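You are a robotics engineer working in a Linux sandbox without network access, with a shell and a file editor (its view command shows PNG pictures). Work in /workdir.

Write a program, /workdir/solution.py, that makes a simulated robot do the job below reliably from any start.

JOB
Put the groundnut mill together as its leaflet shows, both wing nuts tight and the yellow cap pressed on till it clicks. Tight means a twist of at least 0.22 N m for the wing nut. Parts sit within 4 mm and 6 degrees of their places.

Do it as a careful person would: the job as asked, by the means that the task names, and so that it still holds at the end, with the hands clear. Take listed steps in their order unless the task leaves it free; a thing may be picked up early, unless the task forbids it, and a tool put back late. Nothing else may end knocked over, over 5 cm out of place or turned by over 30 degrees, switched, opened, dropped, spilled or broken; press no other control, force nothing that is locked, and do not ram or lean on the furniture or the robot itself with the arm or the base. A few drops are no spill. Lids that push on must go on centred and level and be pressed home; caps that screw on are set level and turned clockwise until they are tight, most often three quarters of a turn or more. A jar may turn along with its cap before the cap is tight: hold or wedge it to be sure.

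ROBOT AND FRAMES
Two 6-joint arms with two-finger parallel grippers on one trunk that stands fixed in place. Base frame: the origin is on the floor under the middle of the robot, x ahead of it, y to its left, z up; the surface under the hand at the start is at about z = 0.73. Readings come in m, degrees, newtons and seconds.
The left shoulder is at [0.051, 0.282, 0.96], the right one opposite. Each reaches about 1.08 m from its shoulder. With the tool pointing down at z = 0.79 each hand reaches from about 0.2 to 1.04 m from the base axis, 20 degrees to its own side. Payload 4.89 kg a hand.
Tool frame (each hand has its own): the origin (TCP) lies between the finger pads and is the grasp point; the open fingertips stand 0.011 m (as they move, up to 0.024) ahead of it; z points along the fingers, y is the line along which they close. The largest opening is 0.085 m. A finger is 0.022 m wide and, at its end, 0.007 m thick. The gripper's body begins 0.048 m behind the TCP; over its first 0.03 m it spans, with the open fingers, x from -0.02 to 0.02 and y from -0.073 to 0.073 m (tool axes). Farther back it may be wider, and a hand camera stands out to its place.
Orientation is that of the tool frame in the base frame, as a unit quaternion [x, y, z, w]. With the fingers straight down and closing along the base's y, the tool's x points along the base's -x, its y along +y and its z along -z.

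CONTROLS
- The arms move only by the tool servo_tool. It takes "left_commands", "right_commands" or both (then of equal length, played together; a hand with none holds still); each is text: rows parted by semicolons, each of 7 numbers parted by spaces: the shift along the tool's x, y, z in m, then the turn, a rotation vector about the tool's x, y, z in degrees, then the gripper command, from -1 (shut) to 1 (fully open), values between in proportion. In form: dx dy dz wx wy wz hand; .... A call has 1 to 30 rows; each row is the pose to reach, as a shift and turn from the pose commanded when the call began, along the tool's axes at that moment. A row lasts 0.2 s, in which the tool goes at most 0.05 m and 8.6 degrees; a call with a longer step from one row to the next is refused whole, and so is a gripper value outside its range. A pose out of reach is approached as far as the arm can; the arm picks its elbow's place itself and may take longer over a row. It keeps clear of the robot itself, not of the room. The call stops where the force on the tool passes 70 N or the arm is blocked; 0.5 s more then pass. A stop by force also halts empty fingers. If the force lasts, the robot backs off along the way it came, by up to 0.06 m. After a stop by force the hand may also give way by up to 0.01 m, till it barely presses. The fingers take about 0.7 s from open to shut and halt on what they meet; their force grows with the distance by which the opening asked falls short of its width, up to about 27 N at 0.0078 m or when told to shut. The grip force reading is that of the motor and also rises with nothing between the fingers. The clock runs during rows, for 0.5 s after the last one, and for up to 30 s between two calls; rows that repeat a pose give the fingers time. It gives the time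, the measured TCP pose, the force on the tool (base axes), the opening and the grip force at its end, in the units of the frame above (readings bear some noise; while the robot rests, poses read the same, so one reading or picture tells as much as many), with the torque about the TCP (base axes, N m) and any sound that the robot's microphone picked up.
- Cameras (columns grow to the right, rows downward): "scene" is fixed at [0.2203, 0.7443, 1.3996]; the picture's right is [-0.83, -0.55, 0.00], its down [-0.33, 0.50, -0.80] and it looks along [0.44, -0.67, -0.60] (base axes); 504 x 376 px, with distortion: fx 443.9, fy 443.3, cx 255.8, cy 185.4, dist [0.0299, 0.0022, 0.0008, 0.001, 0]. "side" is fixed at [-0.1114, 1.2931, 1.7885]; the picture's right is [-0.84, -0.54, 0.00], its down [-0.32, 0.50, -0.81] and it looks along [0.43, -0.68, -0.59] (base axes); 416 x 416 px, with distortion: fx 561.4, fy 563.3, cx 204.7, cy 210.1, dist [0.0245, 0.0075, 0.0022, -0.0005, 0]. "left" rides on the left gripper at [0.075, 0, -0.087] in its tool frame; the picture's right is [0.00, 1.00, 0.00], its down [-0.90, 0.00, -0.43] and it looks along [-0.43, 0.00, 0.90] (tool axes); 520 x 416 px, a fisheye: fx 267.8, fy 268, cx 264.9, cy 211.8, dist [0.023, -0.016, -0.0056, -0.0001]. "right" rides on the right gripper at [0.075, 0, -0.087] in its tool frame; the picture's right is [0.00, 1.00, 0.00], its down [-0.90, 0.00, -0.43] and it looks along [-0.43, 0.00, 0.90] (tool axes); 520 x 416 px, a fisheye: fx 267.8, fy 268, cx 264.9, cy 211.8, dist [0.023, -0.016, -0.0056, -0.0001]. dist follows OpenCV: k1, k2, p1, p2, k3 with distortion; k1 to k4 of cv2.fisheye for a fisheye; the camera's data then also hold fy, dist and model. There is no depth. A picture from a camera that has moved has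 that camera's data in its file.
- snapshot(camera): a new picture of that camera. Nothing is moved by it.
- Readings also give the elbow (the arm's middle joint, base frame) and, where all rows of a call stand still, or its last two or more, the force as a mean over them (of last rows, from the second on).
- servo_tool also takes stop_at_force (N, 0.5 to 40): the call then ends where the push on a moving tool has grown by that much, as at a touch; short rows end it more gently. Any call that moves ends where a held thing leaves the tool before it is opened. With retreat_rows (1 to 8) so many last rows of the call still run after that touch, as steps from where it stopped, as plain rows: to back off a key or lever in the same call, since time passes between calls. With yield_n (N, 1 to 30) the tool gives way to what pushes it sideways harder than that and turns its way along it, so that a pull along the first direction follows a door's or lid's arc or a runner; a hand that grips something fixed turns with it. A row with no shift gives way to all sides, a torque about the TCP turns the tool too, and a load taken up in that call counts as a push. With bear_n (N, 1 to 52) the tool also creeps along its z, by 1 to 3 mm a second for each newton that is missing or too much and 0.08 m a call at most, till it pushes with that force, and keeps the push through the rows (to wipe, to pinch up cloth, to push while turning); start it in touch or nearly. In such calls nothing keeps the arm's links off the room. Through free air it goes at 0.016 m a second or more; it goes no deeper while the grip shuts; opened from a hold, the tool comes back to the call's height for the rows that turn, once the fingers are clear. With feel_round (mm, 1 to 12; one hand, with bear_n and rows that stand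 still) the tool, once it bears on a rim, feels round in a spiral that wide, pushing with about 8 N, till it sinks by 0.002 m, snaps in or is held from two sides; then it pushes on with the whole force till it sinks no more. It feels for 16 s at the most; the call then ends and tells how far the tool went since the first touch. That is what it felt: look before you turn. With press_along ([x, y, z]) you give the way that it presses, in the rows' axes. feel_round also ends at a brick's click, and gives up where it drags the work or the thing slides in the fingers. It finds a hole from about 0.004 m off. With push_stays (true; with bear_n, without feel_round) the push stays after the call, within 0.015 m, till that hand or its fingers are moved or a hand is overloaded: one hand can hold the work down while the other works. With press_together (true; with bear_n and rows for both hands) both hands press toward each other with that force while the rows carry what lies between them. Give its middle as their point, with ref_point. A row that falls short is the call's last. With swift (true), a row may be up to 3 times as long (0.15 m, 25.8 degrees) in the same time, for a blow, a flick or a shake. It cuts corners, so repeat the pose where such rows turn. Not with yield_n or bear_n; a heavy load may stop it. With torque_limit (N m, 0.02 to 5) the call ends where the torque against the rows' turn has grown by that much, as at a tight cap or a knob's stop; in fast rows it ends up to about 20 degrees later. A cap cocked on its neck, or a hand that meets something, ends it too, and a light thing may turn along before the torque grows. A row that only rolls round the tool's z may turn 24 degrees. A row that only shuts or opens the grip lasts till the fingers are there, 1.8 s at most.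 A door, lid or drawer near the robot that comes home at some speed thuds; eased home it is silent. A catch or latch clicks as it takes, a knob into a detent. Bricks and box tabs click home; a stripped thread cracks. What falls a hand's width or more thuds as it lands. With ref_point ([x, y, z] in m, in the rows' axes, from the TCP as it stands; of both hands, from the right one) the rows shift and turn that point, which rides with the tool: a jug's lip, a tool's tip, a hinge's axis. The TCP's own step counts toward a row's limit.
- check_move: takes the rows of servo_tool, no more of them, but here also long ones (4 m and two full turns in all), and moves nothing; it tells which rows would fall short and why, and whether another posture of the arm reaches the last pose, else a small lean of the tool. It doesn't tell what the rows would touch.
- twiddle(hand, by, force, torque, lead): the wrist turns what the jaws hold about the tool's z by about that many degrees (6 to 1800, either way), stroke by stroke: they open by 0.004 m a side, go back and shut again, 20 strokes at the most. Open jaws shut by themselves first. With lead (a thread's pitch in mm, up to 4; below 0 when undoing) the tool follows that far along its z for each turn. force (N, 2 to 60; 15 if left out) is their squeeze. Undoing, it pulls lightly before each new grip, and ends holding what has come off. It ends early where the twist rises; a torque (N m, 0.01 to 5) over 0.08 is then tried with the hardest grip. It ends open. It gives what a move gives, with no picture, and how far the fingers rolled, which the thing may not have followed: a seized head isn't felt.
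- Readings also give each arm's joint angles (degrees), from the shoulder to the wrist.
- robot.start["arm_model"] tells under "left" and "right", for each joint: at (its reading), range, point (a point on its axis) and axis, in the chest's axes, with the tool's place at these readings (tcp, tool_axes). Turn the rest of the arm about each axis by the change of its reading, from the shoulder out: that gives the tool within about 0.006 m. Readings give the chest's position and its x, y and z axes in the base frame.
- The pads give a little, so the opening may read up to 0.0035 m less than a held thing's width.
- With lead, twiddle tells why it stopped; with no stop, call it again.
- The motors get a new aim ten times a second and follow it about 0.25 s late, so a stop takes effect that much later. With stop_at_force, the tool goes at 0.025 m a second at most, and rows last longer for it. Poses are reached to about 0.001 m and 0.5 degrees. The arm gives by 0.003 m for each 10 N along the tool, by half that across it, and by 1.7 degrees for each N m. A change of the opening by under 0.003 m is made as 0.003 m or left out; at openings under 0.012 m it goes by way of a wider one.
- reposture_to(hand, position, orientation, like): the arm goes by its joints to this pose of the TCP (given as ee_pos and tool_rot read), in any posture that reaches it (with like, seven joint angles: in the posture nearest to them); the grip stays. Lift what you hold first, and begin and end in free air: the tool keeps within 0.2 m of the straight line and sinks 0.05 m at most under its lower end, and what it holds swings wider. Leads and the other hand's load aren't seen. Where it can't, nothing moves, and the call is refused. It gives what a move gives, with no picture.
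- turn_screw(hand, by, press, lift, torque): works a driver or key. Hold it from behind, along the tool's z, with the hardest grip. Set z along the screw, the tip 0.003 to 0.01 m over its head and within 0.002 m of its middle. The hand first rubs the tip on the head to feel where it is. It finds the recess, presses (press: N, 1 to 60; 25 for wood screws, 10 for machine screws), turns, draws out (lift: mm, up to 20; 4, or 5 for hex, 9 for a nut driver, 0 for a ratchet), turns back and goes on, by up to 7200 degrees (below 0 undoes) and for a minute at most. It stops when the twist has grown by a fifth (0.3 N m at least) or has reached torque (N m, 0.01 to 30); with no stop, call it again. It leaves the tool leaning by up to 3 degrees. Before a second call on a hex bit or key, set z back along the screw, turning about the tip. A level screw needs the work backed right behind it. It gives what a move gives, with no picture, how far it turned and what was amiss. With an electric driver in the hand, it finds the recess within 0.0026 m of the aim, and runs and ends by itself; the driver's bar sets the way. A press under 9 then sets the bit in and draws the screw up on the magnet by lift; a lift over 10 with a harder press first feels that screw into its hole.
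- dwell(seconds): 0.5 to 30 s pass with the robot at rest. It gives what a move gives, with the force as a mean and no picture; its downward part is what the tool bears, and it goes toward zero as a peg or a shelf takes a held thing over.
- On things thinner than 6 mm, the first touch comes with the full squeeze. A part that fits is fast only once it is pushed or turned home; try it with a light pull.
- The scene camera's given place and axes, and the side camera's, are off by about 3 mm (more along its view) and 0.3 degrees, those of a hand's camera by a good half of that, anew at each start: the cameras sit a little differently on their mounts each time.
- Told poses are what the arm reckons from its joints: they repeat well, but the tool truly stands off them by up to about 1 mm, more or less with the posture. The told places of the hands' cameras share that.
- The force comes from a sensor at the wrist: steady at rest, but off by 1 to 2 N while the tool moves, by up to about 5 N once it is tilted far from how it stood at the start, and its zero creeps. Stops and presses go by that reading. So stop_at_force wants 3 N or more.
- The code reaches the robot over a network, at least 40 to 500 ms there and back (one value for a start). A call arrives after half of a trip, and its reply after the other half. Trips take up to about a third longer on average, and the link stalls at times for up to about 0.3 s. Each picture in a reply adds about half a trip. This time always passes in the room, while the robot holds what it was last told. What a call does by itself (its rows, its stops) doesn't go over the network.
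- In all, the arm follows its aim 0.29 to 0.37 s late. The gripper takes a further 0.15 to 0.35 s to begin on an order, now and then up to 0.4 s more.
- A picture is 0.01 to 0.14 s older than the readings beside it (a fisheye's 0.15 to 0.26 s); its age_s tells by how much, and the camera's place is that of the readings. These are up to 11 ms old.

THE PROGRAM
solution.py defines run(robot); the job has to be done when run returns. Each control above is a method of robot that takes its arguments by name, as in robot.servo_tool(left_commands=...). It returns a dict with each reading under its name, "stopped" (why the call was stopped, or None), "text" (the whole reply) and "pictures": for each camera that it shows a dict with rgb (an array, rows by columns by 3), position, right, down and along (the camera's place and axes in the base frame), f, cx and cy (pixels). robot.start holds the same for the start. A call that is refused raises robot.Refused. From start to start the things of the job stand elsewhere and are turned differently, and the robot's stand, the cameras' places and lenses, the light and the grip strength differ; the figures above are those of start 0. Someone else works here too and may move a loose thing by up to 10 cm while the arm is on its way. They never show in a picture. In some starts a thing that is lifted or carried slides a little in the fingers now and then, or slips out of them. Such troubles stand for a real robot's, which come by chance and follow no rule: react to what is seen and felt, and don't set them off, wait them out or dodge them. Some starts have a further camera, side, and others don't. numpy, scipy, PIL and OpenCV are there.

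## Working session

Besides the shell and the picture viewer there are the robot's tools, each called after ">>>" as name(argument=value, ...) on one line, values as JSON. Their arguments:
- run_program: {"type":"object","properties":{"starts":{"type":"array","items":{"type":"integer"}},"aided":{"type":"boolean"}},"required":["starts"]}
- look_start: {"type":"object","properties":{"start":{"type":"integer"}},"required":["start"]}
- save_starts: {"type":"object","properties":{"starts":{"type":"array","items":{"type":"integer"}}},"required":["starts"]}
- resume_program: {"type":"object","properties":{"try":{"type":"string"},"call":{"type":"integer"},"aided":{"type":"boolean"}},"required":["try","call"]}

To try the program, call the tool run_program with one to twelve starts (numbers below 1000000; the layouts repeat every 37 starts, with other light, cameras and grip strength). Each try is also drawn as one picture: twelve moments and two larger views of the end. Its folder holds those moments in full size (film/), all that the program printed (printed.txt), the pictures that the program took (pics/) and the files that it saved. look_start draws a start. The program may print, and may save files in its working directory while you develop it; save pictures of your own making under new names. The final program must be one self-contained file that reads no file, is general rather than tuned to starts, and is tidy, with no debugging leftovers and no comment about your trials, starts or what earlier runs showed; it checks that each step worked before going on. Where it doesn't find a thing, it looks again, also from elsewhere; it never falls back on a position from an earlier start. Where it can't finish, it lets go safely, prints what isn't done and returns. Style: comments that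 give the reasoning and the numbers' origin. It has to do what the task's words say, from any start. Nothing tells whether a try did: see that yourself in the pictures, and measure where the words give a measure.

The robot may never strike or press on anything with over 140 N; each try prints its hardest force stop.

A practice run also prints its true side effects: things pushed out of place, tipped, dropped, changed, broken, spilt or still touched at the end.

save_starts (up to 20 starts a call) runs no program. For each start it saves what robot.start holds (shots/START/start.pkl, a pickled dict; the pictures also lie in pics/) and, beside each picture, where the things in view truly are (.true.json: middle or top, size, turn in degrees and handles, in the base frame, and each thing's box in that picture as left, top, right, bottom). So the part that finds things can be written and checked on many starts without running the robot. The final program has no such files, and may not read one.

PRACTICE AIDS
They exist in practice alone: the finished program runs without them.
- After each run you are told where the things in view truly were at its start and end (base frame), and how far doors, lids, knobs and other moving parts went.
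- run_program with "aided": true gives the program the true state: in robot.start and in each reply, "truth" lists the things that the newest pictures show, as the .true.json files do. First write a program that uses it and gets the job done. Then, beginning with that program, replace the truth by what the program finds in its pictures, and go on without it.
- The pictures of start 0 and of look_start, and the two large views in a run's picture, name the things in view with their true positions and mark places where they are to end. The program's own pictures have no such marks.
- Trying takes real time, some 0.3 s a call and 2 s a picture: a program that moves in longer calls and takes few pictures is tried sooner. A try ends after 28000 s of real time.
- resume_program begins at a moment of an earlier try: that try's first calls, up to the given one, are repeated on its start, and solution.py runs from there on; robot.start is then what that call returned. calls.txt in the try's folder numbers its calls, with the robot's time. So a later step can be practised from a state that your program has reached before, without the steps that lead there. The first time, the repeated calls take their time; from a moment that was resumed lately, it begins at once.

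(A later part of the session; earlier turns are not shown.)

```bash
cd /workdir && wc -l src/*.py && ls runs | tail -20 && cat build.py
```

```text
   226 src/a_shapes.py
    43 src/b_parts.py
    77 src/c_gripper.py
   233 src/d_view.py
   222 src/e_find.py
    38 src/f_stereo.py
   333 src/g_arm.py
   268 src/h_plan.py
   701 src/i_job.py
   148 src/y_debug.py
  2289 total
038_start370
039_start370
040_start370
041_start408
041_start410
041_start411
041_start413
041_start416
041_start419
041_start420
041_start422
042_start416
043_start423
043_start424
043_start425
043_start426
043_start427
043_start428
043_start429
043_start430
"""python3 build.py [final] [resume RUN CALL] [patch FILE]: joins src/ into solution.py"""
import glob,sys,pickle,base64,zlib
A=sys.argv
final='final' in A
text=''.join(open(f).read() for f in sorted(glob.glob('/workdir/src/*.py')) if not (final and 'y_debug' in f))
if final: text=''.join(l for l in text.splitlines(True) if not l.rstrip().endswith('#dbg'))
if 'resume' in A:
    k=A.index('resume'); state=pickle.load(open(f'/workdir/runs/{A[k+1]}/states.pkl','rb'))[int(A[k+2])]
    import cv2
    first=A[A.index('first')+1] if 'first' in A else A[k+1]
    f=[r for r in pickle.load(open(f'/workdir/runs/{first}/records.pkl','rb')) if r['tag']=='found'][0]
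    ds=[pickle.load(open(f'/workdir/runs/{first}/v%03d.pkl'%n,'rb')) for n in [r for r in pickle.load(open(f'/workdir/runs/{first}/records.pkl','rb')) if r['tag']=='survey'][0]['views'][::2]]
    for d in ds: d['pic']['rgb']=cv2.imencode('.jpg',cv2.imdecode(d['pic']['rgb'],1),[cv2.IMWRITE_JPEG_QUALITY,90])[1]; d['truth']=None
    state['first']=ds,f['mill']+f['loose']
    text+='\nimport base64, zlib\nRESUME = pickle.loads(zlib.decompress(base64.b64decode(%r)))\n'%base64.b64encode(zlib.compress(pickle.dumps(state)))
if 'stop' in A: text+='\nSTOP_AT = %s\n'%A[A.index('stop')+1]
if 'patch' in A: text+='\n'+open(A[A.index('patch')+1]).read()
compile(text,'solution.py','exec'); open('/workdir/solution.py','w').write(text); print(len(text.splitlines()),'lines')
```

```bash
cd /workdir && cat src/h_plan.py
```

```text
# ---------------------------------------------------------------------------------- grips and seats

EVERY_WAY = range(0, 360, 15)
PITCHES = (0, 15, -15, 30, -30, 45, -45)

# How a standing part is taken. height: of the pads' lowest corner over the part's foot. yaws: at 0 the fingers
# close along the part's y. gap: room beside each open finger. aside: the grip's distance from the upright axis at x.
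Hold = collections.namedtuple('Hold', 'height width yaws gap aside pitches x', defaults=(EVERY_WAY, 0.006, 0.0, PITCHES, 0.0))
HOLDS = {
    PAN: Hold(0.015, 0.047, gap=0.0055),  # too wide for the hand: by its inner tube
    BUSH: Hold(0.027, 0.031),
    SPINDLE: Hold(0.153, 0.013, range(30, 360, 60), gap=0.007),  # on two flats
    BURR: Hold(0.0025, 0.0575),
    WORM: Hold(0.024, 0.024),
    SPACER: Hold(0.046, 0.018),
    PLATE: Hold(0.002, 0.071, (0, 15, -15, 30, -30, 180, 165, -165, 150, -150)),
    HOPPER: Hold(0.047, 0.004, gap=0.007, aside=0.043, pitches=(30, -30, 38, -38, 45, -45)),  # too wide: by its rim
    BRIDGE: Hold(0.002, 0.032, (0, 180)),
    NUT: Hold(0.0035, 0.0164, (0, 180), gap=0.007),  # its wings stand out at both sides of the pads
    CRANK: Hold(0.009, 0.0256, (90, -90)),  # closing across its arm, the pads would let it swing down
    CAP: Hold(0.003, 0.0223),
}
# Good for moving a part, but not for putting it in its seat: the nut by its wing tips, the crank by its knob, a bar by an eye.
ROUGH_HOLDS = {NUT: [Hold(height, 0.039, (90, -90)) for height in (0.008, 0.0135)],  # the higher one clears the base
               CRANK: [Hold(0.028, 0.021, (60, 90, 120, -60, -90, -120), x=0.0855)],
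               **dict.fromkeys((PLATE, BRIDGE), [Hold(0.002, 0.0256, (0, 30, -30, 180, 150, -150), x=x) for x in POSTS])}

# Where a part that has toppled is taken: points on it, the width there, and whether the fingers have to close along its x.
TOPPLED = {
    BUSH: ([(0, 0, 0.030)], 0.031, False),
    SPINDLE: ([(0, 0, 0.082), (0, 0, 0.092), (0, 0, 0.104)], 0.014, False),  # round its centre of mass, or it swings down
    WORM: ([(0, 0, 0.022)], 0.024, False),
    SPACER: ([(0, 0, 0.034), (0, 0, 0.048)], 0.018, False),
    HOPPER: ([(0, 0, 0.004)], 0.033, False),
    NUT: ([(0, 0, 0.012)], 0.039, True),
    CRANK: ([(0.0855, 0, 0.035)], 0.021, True),
    CAP: ([(0, 0, 0.009)], 0.0223, False),
}

# The leaflet's order. x: along the base. z: of the part's foot over the table.
# entries: the heights of its foot at which it has to find a post, a hole or a hexagon on the way down.
Seat = collections.namedtuple('Seat', 'kind x z entries')
POST_TOP, SPINDLE_TOP, SMALL_HEX, BIG_HEX = 0.187, 0.2225, 0.212, 0.194
THREAD = 0.0075  # how far over the bridge a wing nut comes to rest on its thread
SEATS = [Seat(BUSH, 0, 0.019, (0.044,)),
         Seat(PAN, 0, 0.014, (0.055, 0.044)),
         Seat(SPINDLE, 0, 0.021, (0.055,)),
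         Seat(BURR, 0, 0.061, (SPINDLE_TOP, BIG_HEX)),
         Seat(WORM, 0, 0.076, (SPINDLE_TOP, BIG_HEX)),
         *[Seat(SPACER, x, 0.014, (POST_TOP,)) for x in POSTS],
         Seat(PLATE, 0, 0.078, (SPINDLE_TOP, POST_TOP)),
         Seat(HOPPER, 0, 0.081, (SPINDLE_TOP, 0.116, 0.090)),
         *[Seat(SPACER, x, 0.090, (POST_TOP,)) for x in POSTS],
         Seat(BRIDGE, 0, 0.155, (SPINDLE_TOP, BIG_HEX, POST_TOP)),
         *[Seat(NUT, x, 0.167 + THREAD, (POST_TOP,)) for x in POSTS],
         Seat(CRANK, 0, 0.194, (SPINDLE_TOP, SMALL_HEX)),
         Seat(CAP, 0, 0.216, (SPINDLE_TOP,))]
BARS, ON_HEXAGON = (PLATE, BRIDGE), (BURR, WORM, CRANK)

# pose: of the TCP. held: the part, with its pose in the tool frame. hover: how far over the pose the hand takes its last look.
Grip = collections.namedtuple('Grip', 'cost arm pose held width opening hover')
# goal: the pose of the part, which the fingers let go of when it is still rise above that.
Plan = collections.namedtuple('Plan', 'cost grip goal rise')


def grip_pose(point, yaw, pitch, width, aside=0.0):
    """The TCP with the pads' lowest corner at the point's height, and most of the pads over the point."""
    sine, cosine = np.sin(np.radians(abs(pitch))), np.cos(np.radians(pitch))
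    front = shift(np.sign(pitch) * PAD * (cosine - 1 + abs(pitch) / 45), aside, PAD * sine)
    return shift(*point) @ turn(UP, yaw) @ front @ turn(Y, -pitch) @ DOWN @ shift(z=-fingertip(width))


def is_upright(part):
    return part.pose[2, 2] > 0.97


def grip_poses(part, rough):
    """Yields the TCP's pose, the part's pose once it is gripped, the width and the gap of each way to take a part."""
    kind = part.kind
    if is_upright(part) or kind is HOPPER and not is_standing(part):
        for hold in [HOLDS[kind], *ROUGH_HOLDS.get(kind, []) * rough]:
            for yaw, pitch, aside in itertools.product(hold.yaws, hold.pitches, {hold.aside, -hold.aside}):
                yield part.pose @ grip_pose((hold.x, 0, hold.height), yaw, pitch, hold.width, aside), part.pose, hold.width, hold.gap
        # Fingers that close askew on a wing nut turn it straight.
        for askew, yaw, pitch in itertools.product((20, -20, 40, -40) * (rough and kind is NUT), (0, 180), PITCHES):
            pose, hold = part.pose @ turn(UP, askew), HOLDS[NUT]
            yield pose @ grip_pose((0, 0, hold.height), yaw, pitch, hold.width), pose, hold.width, hold.gap + abs(askew) / 10000
    elif kind in TOPPLED and (rough or kind not in (NUT, CRANK, CAP)):
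        points, width, along_x = TOPPLED[kind]
        rolls = kind in (BUSH, WORM, SPACER, CAP) and not is_standing(part)
        # A spacer goes on either end up; the spindle is taken to face the fingers with two flats.
        poses = {SPACER: [part.pose, end_for_end(part)], SPINDLE: [part.pose @ turn(UP, heading(part.pose[2]) + 30)]}
        for pose in poses.get(kind, [part.pose]):
            first = heading(pose[:3, 0]) + 90 if along_x else heading(pose[:3, 2])
            yaws = EVERY_WAY if is_standing(part) and not along_x else (first, first + 180)
            for (x, y, z), yaw, pitch in itertools.product(apply(pose, points), yaws, (*PITCHES, 38, -38, 55, -55)):
                point = x, y, max(z - 0.010, TABLE + 0.002)
                tool = grip_pose(point, yaw, pitch, width)
                # With the camera under the hand, the righted spindle would hide its own foot from it.
                if rough or kind is not SPINDLE or tool[2, 0] > 0:
                    yield tool, pose, width, 0.007
                for askew in (30, -30) * (rough and rolls):
                    straightened = shift(*point) @ turn(UP, askew) @ inverse(shift(*point))
                    yield straightened @ tool, straightened @ pose, width, 0.016
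        for yaw, pitch in itertools.product((90, -90) * (rough and rolls), PITCHES):
            by_its_ends = grip_pose(part.middle - 0.006 * UP, heading(part.pose[:3, 2]) + yaw, pitch, kind.height)
            yield by_its_ends, part.pose, kind.height, 0.007


def strain(arm, pose, relief):
    """A cost for the arm's posture: tilted or nearly stretched, it is less exact. None if it is out of reach or in the way."""
    spare = arm.spare(pose)
    if spare < 0 or relief.lift(arm.limbs(pose), SNUG) > 0:
        return None
    return (180 - lean(pose)) / 15 + max(0, 1 - spare / 0.03) + max(0, abs(arm.posture(pose)[2]) - 120) / 100


def crowding(points, relief):
    """A cost for how near things are to the points; None if they touch."""
    return next((cost for margin, cost in ((ROOMY, 0.0), (SNUG, 0.8), (TIGHT, 2.5)) if relief.lift(points, margin) < -0.0005), None)


def find_grips(arms, part, relief, rough=False):
    """All grips on the part that an arm can come down to among the things in the relief."""
    own, grips = Relief(part.skin), []
    for pose, part_pose, width, gap in grip_poses(part, rough):
        opening = min(round(width + 2 * gap, 3), OPEN)
        points = apply(pose, hand_points(opening))
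        crowded = crowding(points, relief)
        if crowded is None or own.lift(points, TIGHT / 2) > 0:
            continue
        hover = np.clip(own.lift(points, ROOMY) + 0.02, 0.035, 0.07)
        highest = raised(pose, max(hover, relief.lift(points, ROOMY) + 0.012))
        for arm in arms:
            cost = strain(arm, pose, relief)
            if cost is not None and arm.spare(highest) >= 0:
                grips.append(Grip(cost + crowded, arm, pose, Part(part.kind, inverse(pose) @ part_pose), width, opening, hover))
    return grips


def burdens(part, other):
    """Whether a part stands or leans on another one."""
    points = part.skin
    under = other.distance(points[:, None] * (1, 1, 0) + np.outer(TABLE + np.arange(0.003, 0.04, 0.006), UP)) < 0.001
    return other is not part and bool((under & (points[:, 2:] > TABLE + np.arange(0.003, 0.04, 0.006))).any()) and \
        part.middle[2] > other.middle[2]


def first_with_a_way(plans, relief, above):
    """The cheapest plan for which there is a way from the grip to above the goal."""
    for plan in sorted(plans, key=lambda p: p.cost)[:25]:
        grip = plan.grip
        if grip.arm.route(grip.pose, raised(plan.goal, above) @ inverse(grip.held.pose), relief, carried(grip.width, grip.held), low=True):
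            return plan
    return None


def plan_seating(grips, seat, goals, relief):
    """The best of the grips, and of the goals (the seat at each of its turns), for putting a part in its seat.

    Where the hand would meet the spindle or a post it lets go early, once the part is 20 mm past its last entry,
    and the part slides the rest of the way.
    """
    most_rise, above = max(0.0, seat.entries[-1] - 0.02 - seat.z), seat.entries[0] + 0.008 - seat.z
    judged, plans = {}, []

    def judge(grip, pose):
        points = apply(pose, hand_points(grip.opening))
        rise, roomy = (max(0.0, relief.lift(points, margin) + 0.0008) for margin in (TIGHT, SNUG))
        if rise > most_rise + 0.0015 or grip.arm.spare(raised(pose, above)) < 0:
            return None, 0
        rise += 0.003 * (rise > 0.0015)
        cost = strain(grip.arm, raised(pose, rise), relief)
        unseen = relief.lift(apply(raised(pose, above), SIGHT), SNUG) > 0
        return cost if cost is None else cost + (roomy > rise + 0.002) + 3 * unseen + 10 * rise + 600 * max(0, rise - 0.066), rise

    for grip, goal in itertools.product(grips, goals):
        pose = goal @ inverse(grip.held.pose)
        key = grip.arm.name, grip.opening, *np.round(pose[:3].ravel(), 3)
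        if key not in judged:
            judged[key] = judge(grip, pose)
        cost, rise = judged[key]
        if cost is not None:
            rolled = abs(grip.arm.posture(pose)[2] - grip.arm.posture(grip.pose)[2])
            # A bar that is gripped askew cocks both ways when a post's tip swings it, and then does not find the post.
            askew = grip.held.pose[1, 0] ** 2 * (seat.kind in BARS)
            # From below, the camera sees too little of the hopper's spout to place it.
            from_below = seat.kind is HOPPER and pose[2, 0] < 0
            plans.append(Plan(grip.cost + cost + rolled / 400 + 14 * askew + 2.5 * from_below, grip, goal, rise))
    return first_with_a_way(plans, relief, above)


def stances(part, grip):
    """Yields the turns at which a gripped part may be put down, each with the way in which it then lies (0 if it stands).

    A toppled part is turned upright about the line between the pads, or as far as the wrist allows. Or it is laid down
    again, its top toward the robot, so that a hand that leans outward can take it. The spindle cannot stand at all.
    """
    pose = grip.pose @ grip.held.pose
    pose[:3, 3] = 0
    axis = grip.pose[:3, 1] if is_standing(part) else unit(np.cross(pose[:3, 2], UP))
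    if part.kind is not SPINDLE:
        for righted, sign in itertools.product({lean(pose), min(lean(pose), 105), min(lean(pose), 90)}, {1, -1 if lean(pose) > 165 else 1}):
            yield from ((turn(UP, yaw) @ turn(axis, sign * righted) @ pose, 0) for yaw in range(0, 360, 45))
    if not is_standing(part):
        yield from ((turn(UP, way - heading(pose[:3, 2])) @ pose, way) for way in (125, 150, 210, 235))


def plan_dragging(grips, part, relief, area):
    """The best plan for sliding a bar over the table, away from what lies against it."""
    def overlap(points):
        return (relief.height(points, 0) > points[:, 2] + 0.001).sum()

    def can_follow(grip, step):
        poses = [shift(*share * step) @ grip.pose for share in (0.33, 0.67, 1)]
        return all(None not in (strain(grip.arm, pose, relief), crowding(apply(pose, hand_points(grip.opening)), relief)) for pose in poses)

    plans, skin, grips = [], part.skin, sorted(grips, key=lambda g: g.cost)
    for way, distance in itertools.product(range(0, 360, 15), (0.03, 0.06)):
        step = distance * turn(UP, way)[:3, 0]
        crowded = crowding(skin + step + 0.001 * UP, relief)
        if crowded is not None and all(overlap(skin + share * step) <= overlap(skin) for share in np.arange(0.1, 1, 0.1)):
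            grip = next((grip for grip in grips if can_follow(grip, step)), None)
            outside = area.find_simplex((part.middle + step)[:2]) < 0
            if grip:
                plans.append(Plan(grip.cost + 2 * crowded + 10 * distance + 3 * outside, grip, shift(*step) @ part.pose, 0.0))
    return min(plans, key=lambda plan: plan.cost, default=None)


def plan_staging(grips, part, relief, reserved, area):
    """The best plan for putting a part on a free spot in the area, well within reach.

    reserved is the relief with all that the spot has to keep clear of.
    """
    kind, spots = part.kind, grid((0.45, -0.3, TABLE), (0.9, 0.55, TABLE), 0.015).reshape(-1, 3)
    spots = spots[length((spots - part.middle)[:, :2]) > 0.03 * is_upright(part)]
    free = reserved.CELL * ndimage.distance_transform_edt(reserved.height_map(TIGHT) < TABLE + 0.001)
    wanted = length(kind.high[:2] - kind.low[:2]) / 2 + 0.04

    @functools.cache
    def best_spots(arm, way):
        """A lying part needs room along its length, and beyond its top for the leaning hand."""
        along = np.linspace(-kind.height / 2, max(kind.height / 2, 0.06), 9) if way else [0]
        covered = [spots + step * turn(UP, way)[:3, 0] for step in along]
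        room = np.min([free[reserved.cells(points)] for points in covered], axis=0)
        inside = np.flatnonzero(np.all([area.find_simplex(points[:, :2]) >= 0 for points in covered], axis=0))
        far = np.maximum(length((spots - arm.shoulder)[:, :2]) - 0.78, 0)
        costs = 60 * np.maximum(wanted - room, 0) + 40 * far + 2 * length(spots - part.middle)
        return [(costs[k], spots[k]) for k in inside[np.argsort(costs[inside])[:40:10]]]

    plans = []
    for grip in sorted(grips, key=lambda g: g.cost)[:80]:
        arm, body = grip.arm, carried(grip.opening, grip.held)
        for turned, way in stances(part, grip):
            for spot_cost, spot in best_spots(arm, way):
                goal = shift(*spot[:2]) @ rested(kind, turned)
                tool = goal @ inverse(grip.held.pose)
                cost = strain(arm, tool, relief)
                crowded = None if cost is None else crowding(apply(raised(tool, 0.001), body), reserved)
                if crowded is not None:
                    cost += spot_cost + crowded + lean(goal) / 8 + abs(arm.posture(tool)[2] - arm.posture(grip.pose)[2]) / 400
                    plans.append(Plan(grip.cost + cost, grip, goal, 0.0))
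        # A toppled part is best stood upright at once, which takes one of the dearer, leaning grips.
        if len(plans) > (150 if is_upright(part) else 1000):
            break
    return first_with_a_way(plans, relief, 0.02)
```

```bash
cd /workdir && sed -n 1,360p src/i_job.py
```

```text
# ----------------------------------------------------------------------------------------- the job

# Where the hands look over the table from: x, y, yaw and pitch. At this height they clear all that stands on it.
# At a yaw near 150 the camera is on the hand's far side and sees behind the mill.
STATIONS = {'left': [(0.64, 0.50, 0, 0), (0.78, 0.48, 0, 15), (0.72, 0.38, 80, 0), (0.80, 0.24, 150, 0), (0.76, 0.20, 0, 15),
                     (0.72, 0.14, -80, 0), (0.62, 0.18, 0, 0)],
            'right': [(0.64, -0.12, 0, 0), (0.78, -0.15, 0, 15), (0.71, -0.01, 80, 0), (0.70, -0.13, -80, 0), (0.755, -0.11, -140, 0)]}
STATION_HEIGHT = 1.05
LARGEST_FIRST = [PLATE, BRIDGE, HOPPER, PAN, BURR, CRANK, WORM, SPINDLE, BUSH, CAP, NUT, SPACER]
PITCH = 0.0013  # of the posts' thread
WINGS_FREE = 0.048  # an opening at which the fingers pass round a wing nut
NUDGE = np.array((0.0004, 0.0004, 0.5))  # along x and y, and about z: about the play of a bar on the posts
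CAP_HOME = 0.2318  # the cap's top over the table, once it has clicked
TIGHT_NUT = 0.34  # N m; the task asks for 0.22, and the wrist's reading is good to about 0.04


class Job:
    def __init__(self, robot):
        self.arms = [Arm(robot, 'left'), Arm(robot, 'right')]
        self.done = 0  # how many of the seats are finished
        self.mill, self.loose, self.holder = [], [], []  # the mill begins with its base
        self.surfaces = np.empty((0, 3))  # of all other things
        self.area = None  # where the parts lay at first, which is certain to be table
        self.first_look = [], []  # the views and the parts of the first survey
        self.mirages, self.hemmed_in = [], []
        self.active = self.studied_by = self.taken_from = None
        self.seat_in_doubt = False
        self.surveys = self.setbacks = self.detours = 0
        self.random = np.random.default_rng(0)

    @property
    def parts(self):
        return self.mill + self.loose + self.holder

    @property
    def seat(self):
        return SEATS[self.done]

    def mounted(self, kind):
        return next(p for p in self.mill if p.kind is kind)

    def relief(self, *without, also=()):
        return Relief(self.surfaces, *[p.skin for p in self.parts if p not in without], *also)

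    def future_mill(self, until=len(SEATS)):
        return [apply(self.mill[0].pose @ shift(seat.x, 0, seat.z), seat.kind.skin) for seat in SEATS[self.done:until]]

    def park(self, arm):
        pose = shift(0.45, 0.5 * arm.side, 1.08) @ DOWN
        if length((arm.pose - pose)[:3, 3]) > 0.01:
            arm.travel(pose, self.relief())

    def use(self, arm):
        """Only one arm works at a time; the other waits out of its way."""
        if arm is not self.active:
            self.park(next(other for other in self.arms if other is not arm))
            self.active = arm

    def arm_for(self, point):
        """The working arm, unless the other one reaches the point better."""
        return max(self.arms, key=lambda arm: min(arm.spare(shift(*point) @ DOWN), 0.02) + 0.005 * (arm is self.active))

    # Seeing

    def survey(self):
        """Looks over the table with both hands, each time from other places. The views come in pairs, for stereo."""
        views, relief = [], self.relief()
        offset = self.random.uniform(-0.03, 0.03, 2) * (self.surveys > 0)
        for arm in sorted(self.arms, key=lambda a: a is not self.active):
            self.use(arm)
            for x, y, yaw, pitch in STATIONS[arm.name]:
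                pose = shift(*offset + (x, y), STATION_HEIGHT) @ turn(UP, yaw) @ turn(Y, -pitch) @ DOWN
                arm.travel(pose, relief)
                views.append(arm.look())
                arm.follow([shift(x=0.04) @ pose], BRISK)
                views.append(arm.look())
            if not self.surveys:
                calibrate([view for view in views if view.arm is arm])
        self.surveys += 1
        note('survey', views=views)  #dbg
        self.take_stock(views)

    def take_stock(self, views):
        """Finds the mill, the loose parts and everything else on the table."""
        surfaces, views = without_strays(map_surfaces(views)), views[::2]
        self.find_mill(views, surfaces)
        self.find_loose(views, surfaces)
        # The parts' models are more exact than the stereo points on them, which scatter by some millimetres.
        near_parts = Relief(*[p.skin for p in self.parts], *self.future_mill()).height(surfaces, ROOMY)
        surfaces = without_strays(surfaces[(near_parts < TABLE + 0.001) | (surfaces[:, 2] > near_parts + 0.03)])
        self.surfaces = np.vstack([surfaces + 0.004 * way for way in (X, -X, Y, -Y)])
        if self.area is None and len(self.loose) > len(SEATS) / 2:
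            self.area = Delaunay([p.middle[:2] for p in self.parts])
            self.first_look = views, [Part(p.kind, p.pose) for p in self.parts]
        if self.area is None:
            raise Retry('the parts are not to be seen')
        self.hemmed_in = list(filter(self.will_be_hemmed_in, neighbours(self.mill[0], self.loose)))
        self.studied_by = None
        note('found', job=self)  #dbg

    def find_mill(self, views, surfaces):
        if self.mill and self.refit_mill(best_views(self.mill[0], views, 4), 0.003):
            return
        found = find_parts([BASE], views, [], surfaces)
        if not found:
            raise Retry('the base is not to be seen')
        if not self.mill:
            self.mill = found
        else:
            self.move_mill(min((found[0].pose @ turn(UP, a) for a in (0, 180)), key=lambda T: angle_between(T, self.mill[0].pose)))

    def find_loose(self, views, surfaces):
        for view, part in itertools.product(views, self.mill[1:]):
            view.screen(part)
        kept = [part for part in self.loose if is_still_there(part, views, self.parts)]
        missing = collections.Counter(seat.kind for seat in SEATS[len(self.mill) - 1:]) - collections.Counter(p.kind for p in kept)
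        found = find_parts(sorted(missing.elements(), key=LARGEST_FIRST.index), views, self.mill + self.holder + kept, surfaces,
                           self.area is not None, [part for part in self.loose if part not in kept], self.doubt)
        self.loose = kept + found
        for cap in (part for part in self.loose if part.kind is CAP and self.area is not None):
            cap.pose = right_way_up(cap, views)
        self.holder = [find_holder(p, views)[1] for p in found if p.kind is SPINDLE and is_upright(p)] or self.holder

    def doubt(self, part):
        """What speaks against a match: that a close look has refuted it, or that some other thing of its colour always stood there."""
        views, parts = self.first_look
        refuted = sum(m.kind is part.kind and length(m.middle - part.middle) < 0.01 for m in self.mirages)
        return 0.1 * refuted + 0.6 * max(0, colour_share(part, best_views(part, views, 4), neighbours(part, parts, 0.15)) - 0.25)

    def refute(self, part):
        self.loose.remove(part)
        self.mirages.append(part)
        return Retry(f'the {part.kind.name} is not where it was')

    def will_be_hemmed_in(self, part):
        """Whether there will be no good grip on a part when its turn comes, because the mill has grown in the way."""
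        its_turn = max(k for k, seat in enumerate(SEATS) if seat.kind is part.kind)
        relief = self.relief(*self.loose, also=self.future_mill(its_turn))
        return not any(grip.cost < 5 for grip in find_grips(self.arms, part, relief, rough=True))

    def move_mill(self, base_pose):
        move = base_pose @ inverse(self.mill[0].pose)
        for part in self.mill:
            part.pose = move @ part.pose

    def refit_mill(self, views, play):
        base = Part(BASE, self.mill[0].pose)
        support = fit(base, views, (play, play, 0, 0, 0, 400 * play), self.mill[1:])
        note('mill', part=base, views=views, support=support, before=self.mill[0].pose)  #dbg
        if support > SEEN:
            self.move_mill(base.pose)
        return support > SEEN

    def refit(self, part, views, play, frame=None):
        """Fits a known part anew, and returns whether the views show it. A hexagon that may be far off is tried at three turns."""
        yaws = (0, 20, -20) if part.kind.period == 60 and play[5] > 1 and is_standing(part) else (0,)
        support, seen = best_fit([Part(part.kind, part.pose @ turn(UP, a)) for a in yaws], views, play, neighbours(part, self.parts), frame)
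        note('refit', part=seen, views=views, support=support, before=part.pose)  #dbg
        if not is_shown(seen, views, support):
            return False
        part.pose = right_way_up(seen, views) if part.kind is CAP and is_standing(seen) else seen.pose
        return True

    def look_round(self, arm, point):
        """Two views from opposite sides of a point, so that what the camera's mount is off by cancels out."""
        self.use(arm)
        way, relief = np.copysign(1, arm.posture(arm.pose)[2]), self.relief()
        pose = arm.drawn_in(point, 85 * way)
        swept = np.vstack([apply(pose @ turn(UP, a), hand_points(OPEN)[::5]) for a in range(0, 360, 20)])
        arm.travel(arm.drawn_in(pose[:3, 3] + max(0, relief.lift(swept, ROOMY) + 0.012) * UP, 85 * way), relief)
        views = [arm.look()]
        arm.roll(180 * way)
        return views + [arm.look()]

    def study_mill(self, arm):
        """Measures the mill with the arm that is to work on it: each arm has its own small errors."""
        top = max(p.skin[:, 2].max() for p in self.mill)
        views = self.look_round(arm, np.r_[self.mill[0].pose[:2, 3], top + 0.045])
        self.studied_by = None
        if not self.refit_mill(views, 0.002):
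            raise Retry('the base is not where it was')
        # The bush, the spindle and the cap have play; the latest of them marks the axis and hides the one before.
        for guide in [p for p in self.mill if p.kind in (BUSH, SPINDLE, CAP)][-1:]:
            self.refit(guide, views, (0.0007, 0.0007, 0, 0, 0, guide.kind.period / 60))
        self.studied_by = arm
        return views

    def study_toppled(self, part):
        views = self.look_round(self.arm_for(part.middle + 0.1 * UP), part.middle + 0.07 * UP)
        others, seen = neighbours(part, self.parts), part
        for _ in range(2):
            tries = [Part(part.kind, pose) for pose in look_alikes(seen)]
            support, seen = best_fit(tries, views, rest_play(seen, 0.003), others, rest_frame(seen))
        note('toppled', part=seen, views=views, support=support, before=part.pose)  #dbg
        if not is_shown(seen, views, support):
            raise self.refute(part)
        part.pose, part.studied = raised(seen.pose, max(0, TABLE - seen.skin[:, 2].min())), True
        if part.kind is CAP:
            part.pose = right_way_up(part, views)

    def check_load(self, arm, view):
        """Measures how the part is held. It can slide along the pads, swing between them and spin about its own axis."""
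        held, kind = arm.held, arm.load.kind
        frame = shift(*apply(arm.pose, (fingertip(arm.opening) - 0.005) * UP))
        across, along = arm.pose[:3, 1], held.pose[:3, 2]
        frame[:3, :3] = np.column_stack([unit(np.cross(across, along)), across, np.cross(unit(np.cross(across, along)), across)])
        play = np.array((0.001, 0.0003, 0.001, 1.5 if kind is HOPPER else 0.15, 1.0, 0.7 * (kind.period > 0 and kind is not SPINDLE)))
        slid = Part(kind, held.pose)
        support, wide_support = fit(held, [view], play, self.mill, frame, wide=False), fit(slid, [view], 3.5 * play, self.mill, frame)
        note('load', part=slid if wide_support > support + 0.08 else held, views=[view], support=support, before=arm.held.pose, arm=arm, why='%.2f' % wide_support)  #dbg
        # A wide search gains up to 0.07 by chance.
        if wide_support > support + 0.08:
            support, held = wide_support, slid
        if support < 0.45 and not is_shown(held, [view], support):
            raise Retry(f'the {kind.name} has shifted in the fingers')
        arm.load.pose = inverse(arm.pose) @ held.pose

    def check_base(self, view, held):
        """Makes sure that the mill has not been moved meanwhile; the load may hide most of it."""
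        base = Part(BASE, self.mill[0].pose)
        support = fit(base, [view], (0.001, 0.001, 0, 0, 0, 0.3), [*self.mill[1:], held])
        note('target', part=base, views=[view], support=support, before=self.mill[0].pose)  #dbg
        if support < 0.7 * SEEN or length(base.middle - self.mill[0].middle) > 0.0045:
            raise Retry('the base is not where it was')

    def find_on_mill(self, views, near):
        """The part that the views show in the present seat or caught above it, or None.

        Without a pose to start near, each of its turns is tried.
        """
        seat = self.seat
        pose, others = self.seat_pose(seat, near), self.mill[:self.done + 1]
        yaws = range(0, seat.kind.period, 20) if near is None and seat.kind in (NUT, CRANK) else (0,)

        def best(rises, tilt):
            tries = [Part(seat.kind, raised(pose, rise) @ turn(UP, yaw)) for yaw in yaws for rise in rises]
            play = 0.0007, 0.0007, 0.0015, tilt, tilt, 6 * (seat.kind.period > 0)
            support, part = max(((fit(p, views, play, others, p.pose), p) for p in tries), key=lambda f: f[0])
            note('seated', part=part, views=views, support=support, before=pose, colour=float(colour_share(part, views)))  #dbg
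            return support * is_shown(part, views, support), part

        support, part = best((0, -THREAD / 2, -THREAD) if near is None and seat.kind is NUT else (0,), 0)
        if support < 0.42:
            caught = best([*np.subtract(seat.entries, seat.z), *np.arange(0.008, seat.entries[0] - seat.z, 0.008)], 3)
            if caught[0] > max(support, SEEN) + 0.1:
                support, part = caught
        return part if support else None

    def check_seat(self, arm, near=None):
        """Returns whether the present seat's part is on the mill. If it is caught above its seat it counts as loose."""
        part = self.find_on_mill(self.study_mill(arm), near)
        del self.mill[self.done + 1:]
        self.seat_in_doubt = False
        if part is None:
            return False
        if part.pose[2, 3] > TABLE + self.seat.z + 0.004:
            self.loose.append(part)
        else:
            rise = part.pose[2, 3] - TABLE - self.seat.z if part.kind is NUT else 0
            self.mill.append(Part(part.kind, raised(self.seat_pose(self.seat, part.pose), rise)))
        return True

    # Handling

    def grips(self, part, rough=False):
        """Grips on a part. The working arm is preferred; after setbacks chance has a say, so that they do not repeat."""
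        if any(burdens(other, part) for other in neighbours(part, self.loose, 0.15)):
            return []
        return [grip._replace(cost=grip.cost + 0.7 * (grip.arm is not self.active) + self.setbacks * self.random.random() / 2)
                for grip in find_grips(self.arms, part, self.relief(part), rough)]

    def take(self, part, planner, for_mill=False):
        """Plans, looks at the part from just over the grip, plans again if it lies otherwise, and takes it.

        Returns the plan, or None if there is none.
        """
        if not is_standing(part) and not part.studied:
            self.study_toppled(part)
        for _ in range(6):
            plan = planner(part)
            if plan is None:
                return None
            grip, arm = plan.grip, plan.grip.arm
            note('plan', plan=plan, part=part)  #dbg
            if for_mill and self.studied_by is not arm:
                self.study_mill(arm)
                continue
            self.use(arm)
            arm.travel(raised(grip.pose, grip.hover), self.relief(), grip.opening)
            before, middle = part.pose, part.middle
            if not self.refit(part, [arm.look()], (0.002, 0.002, 0, 0, 0, rest_play(part, 0.002)[5]), rest_frame(part)):
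                raise self.refute(part)
            # The spindle's flats are hard to see; the width of the grip will tell how they stand.
            if length(part.middle - middle) < 0.003 and angle_between(part.pose, before) < (22 if part.kind is SPINDLE else 3.5):
                break
        else:
            raise self.refute(part)
        if part.kind is SPINDLE and is_upright(part):
            part.pose = shift(*part.middle - middle) @ before
        pose = part.pose @ inverse(before) @ grip.pose
        self.close_on(arm, pose, part.kind, grip.width)
        self.loose.remove(part)
        if part.skin[:, 2].min() < TABLE + 2 * BOARD:
            self.taken_from = pose @ grip.held.pose
        arm.load = Part(part.kind, inverse(arm.pose) @ pose @ grip.held.pose)
        arm.load.pose[1, 3] = grip.held.pose[1, 3]  # the fingers centre it between them
        if part.kind is SPINDLE and arm.opening > 0.014:  # 13.2 mm across its flats, 15.2 across its corners
            arm.load.pose = arm.load.pose @ turn(UP, 30)
        return plan

    def close_on(self, arm, pose, kind, width):
        """From over the pose down to it, and shuts the fingers."""
        opening = arm.asked
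        arm.settle(raised(pose, arm.pose[2, 3] - pose[2, 3]))
        if arm.follow([pose], SLOW, stop_at_force=5) and arm.pose[2, 3] > pose[2, 3] + 0.003:
            raise Retry(f'the fingers came down on something at the {kind.name}')
        arm.set_fingers(0.0)
        if abs(arm.opening - width) > 0.004 or arm.opening < 0.0015:
            arm.set_fingers(opening)
            raise Retry(f'the fingers did not get the {kind.name}')

    def let_go(self, arm, opening=None):
        """Opens the fingers and lifts them clear. Returns the part, at the pose at which it was let go."""
        part, arm.load = arm.held, None
        arm.set_fingers(opening or min(round(arm.opening + 0.014, 3), OPEN))
        arm.lift(0.025)
        return part

    def put_down(self, arm, goal, **guard):
        arm.travel(raised(goal, 0.02) @ inverse(arm.load.pose), self.relief(), **guard)
        arm.touch(0.035)
        part = self.let_go(arm)
        if lean(part.pose) < 12:
            part.pose = shift(*goal[:3, 3]) @ turn(UP, heading(goal[:3, 0]))
        self.loose.append(part)
        return part

    def put_back(self, arm):
        """Returns the load to where it was taken from, by touch; if it hangs on something, it is left there."""
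        try:
            self.put_down(arm, self.taken_from, stop_at_force=12)
        except Retry:
            self.seat_in_doubt = True
            if arm.load:
                arm.touch(arm.foot + 0.01, SLOW)
                self.let_go(arm)
            raise

    def stage(self, part, keep_free=()):
        """Moves a part to a free spot within easy reach, and returns whether it could. The spindle stays in its holder."""
        def planner(part):
            reserved = self.relief(part, also=[*keep_free, *self.future_mill()])
            return plan_staging(self.grips(part, rough=part.kind not in BARS), part, self.relief(part), reserved, self.area)

        plan = None if part.kind is SPINDLE and is_upright(part) else self.take(part, planner)
        if plan and lean(self.put_down(plan.grip.arm, plan.goal).pose) > 0.1:
            self.survey()
        return plan is not None or part.kind in BARS and self.drag(part)
```

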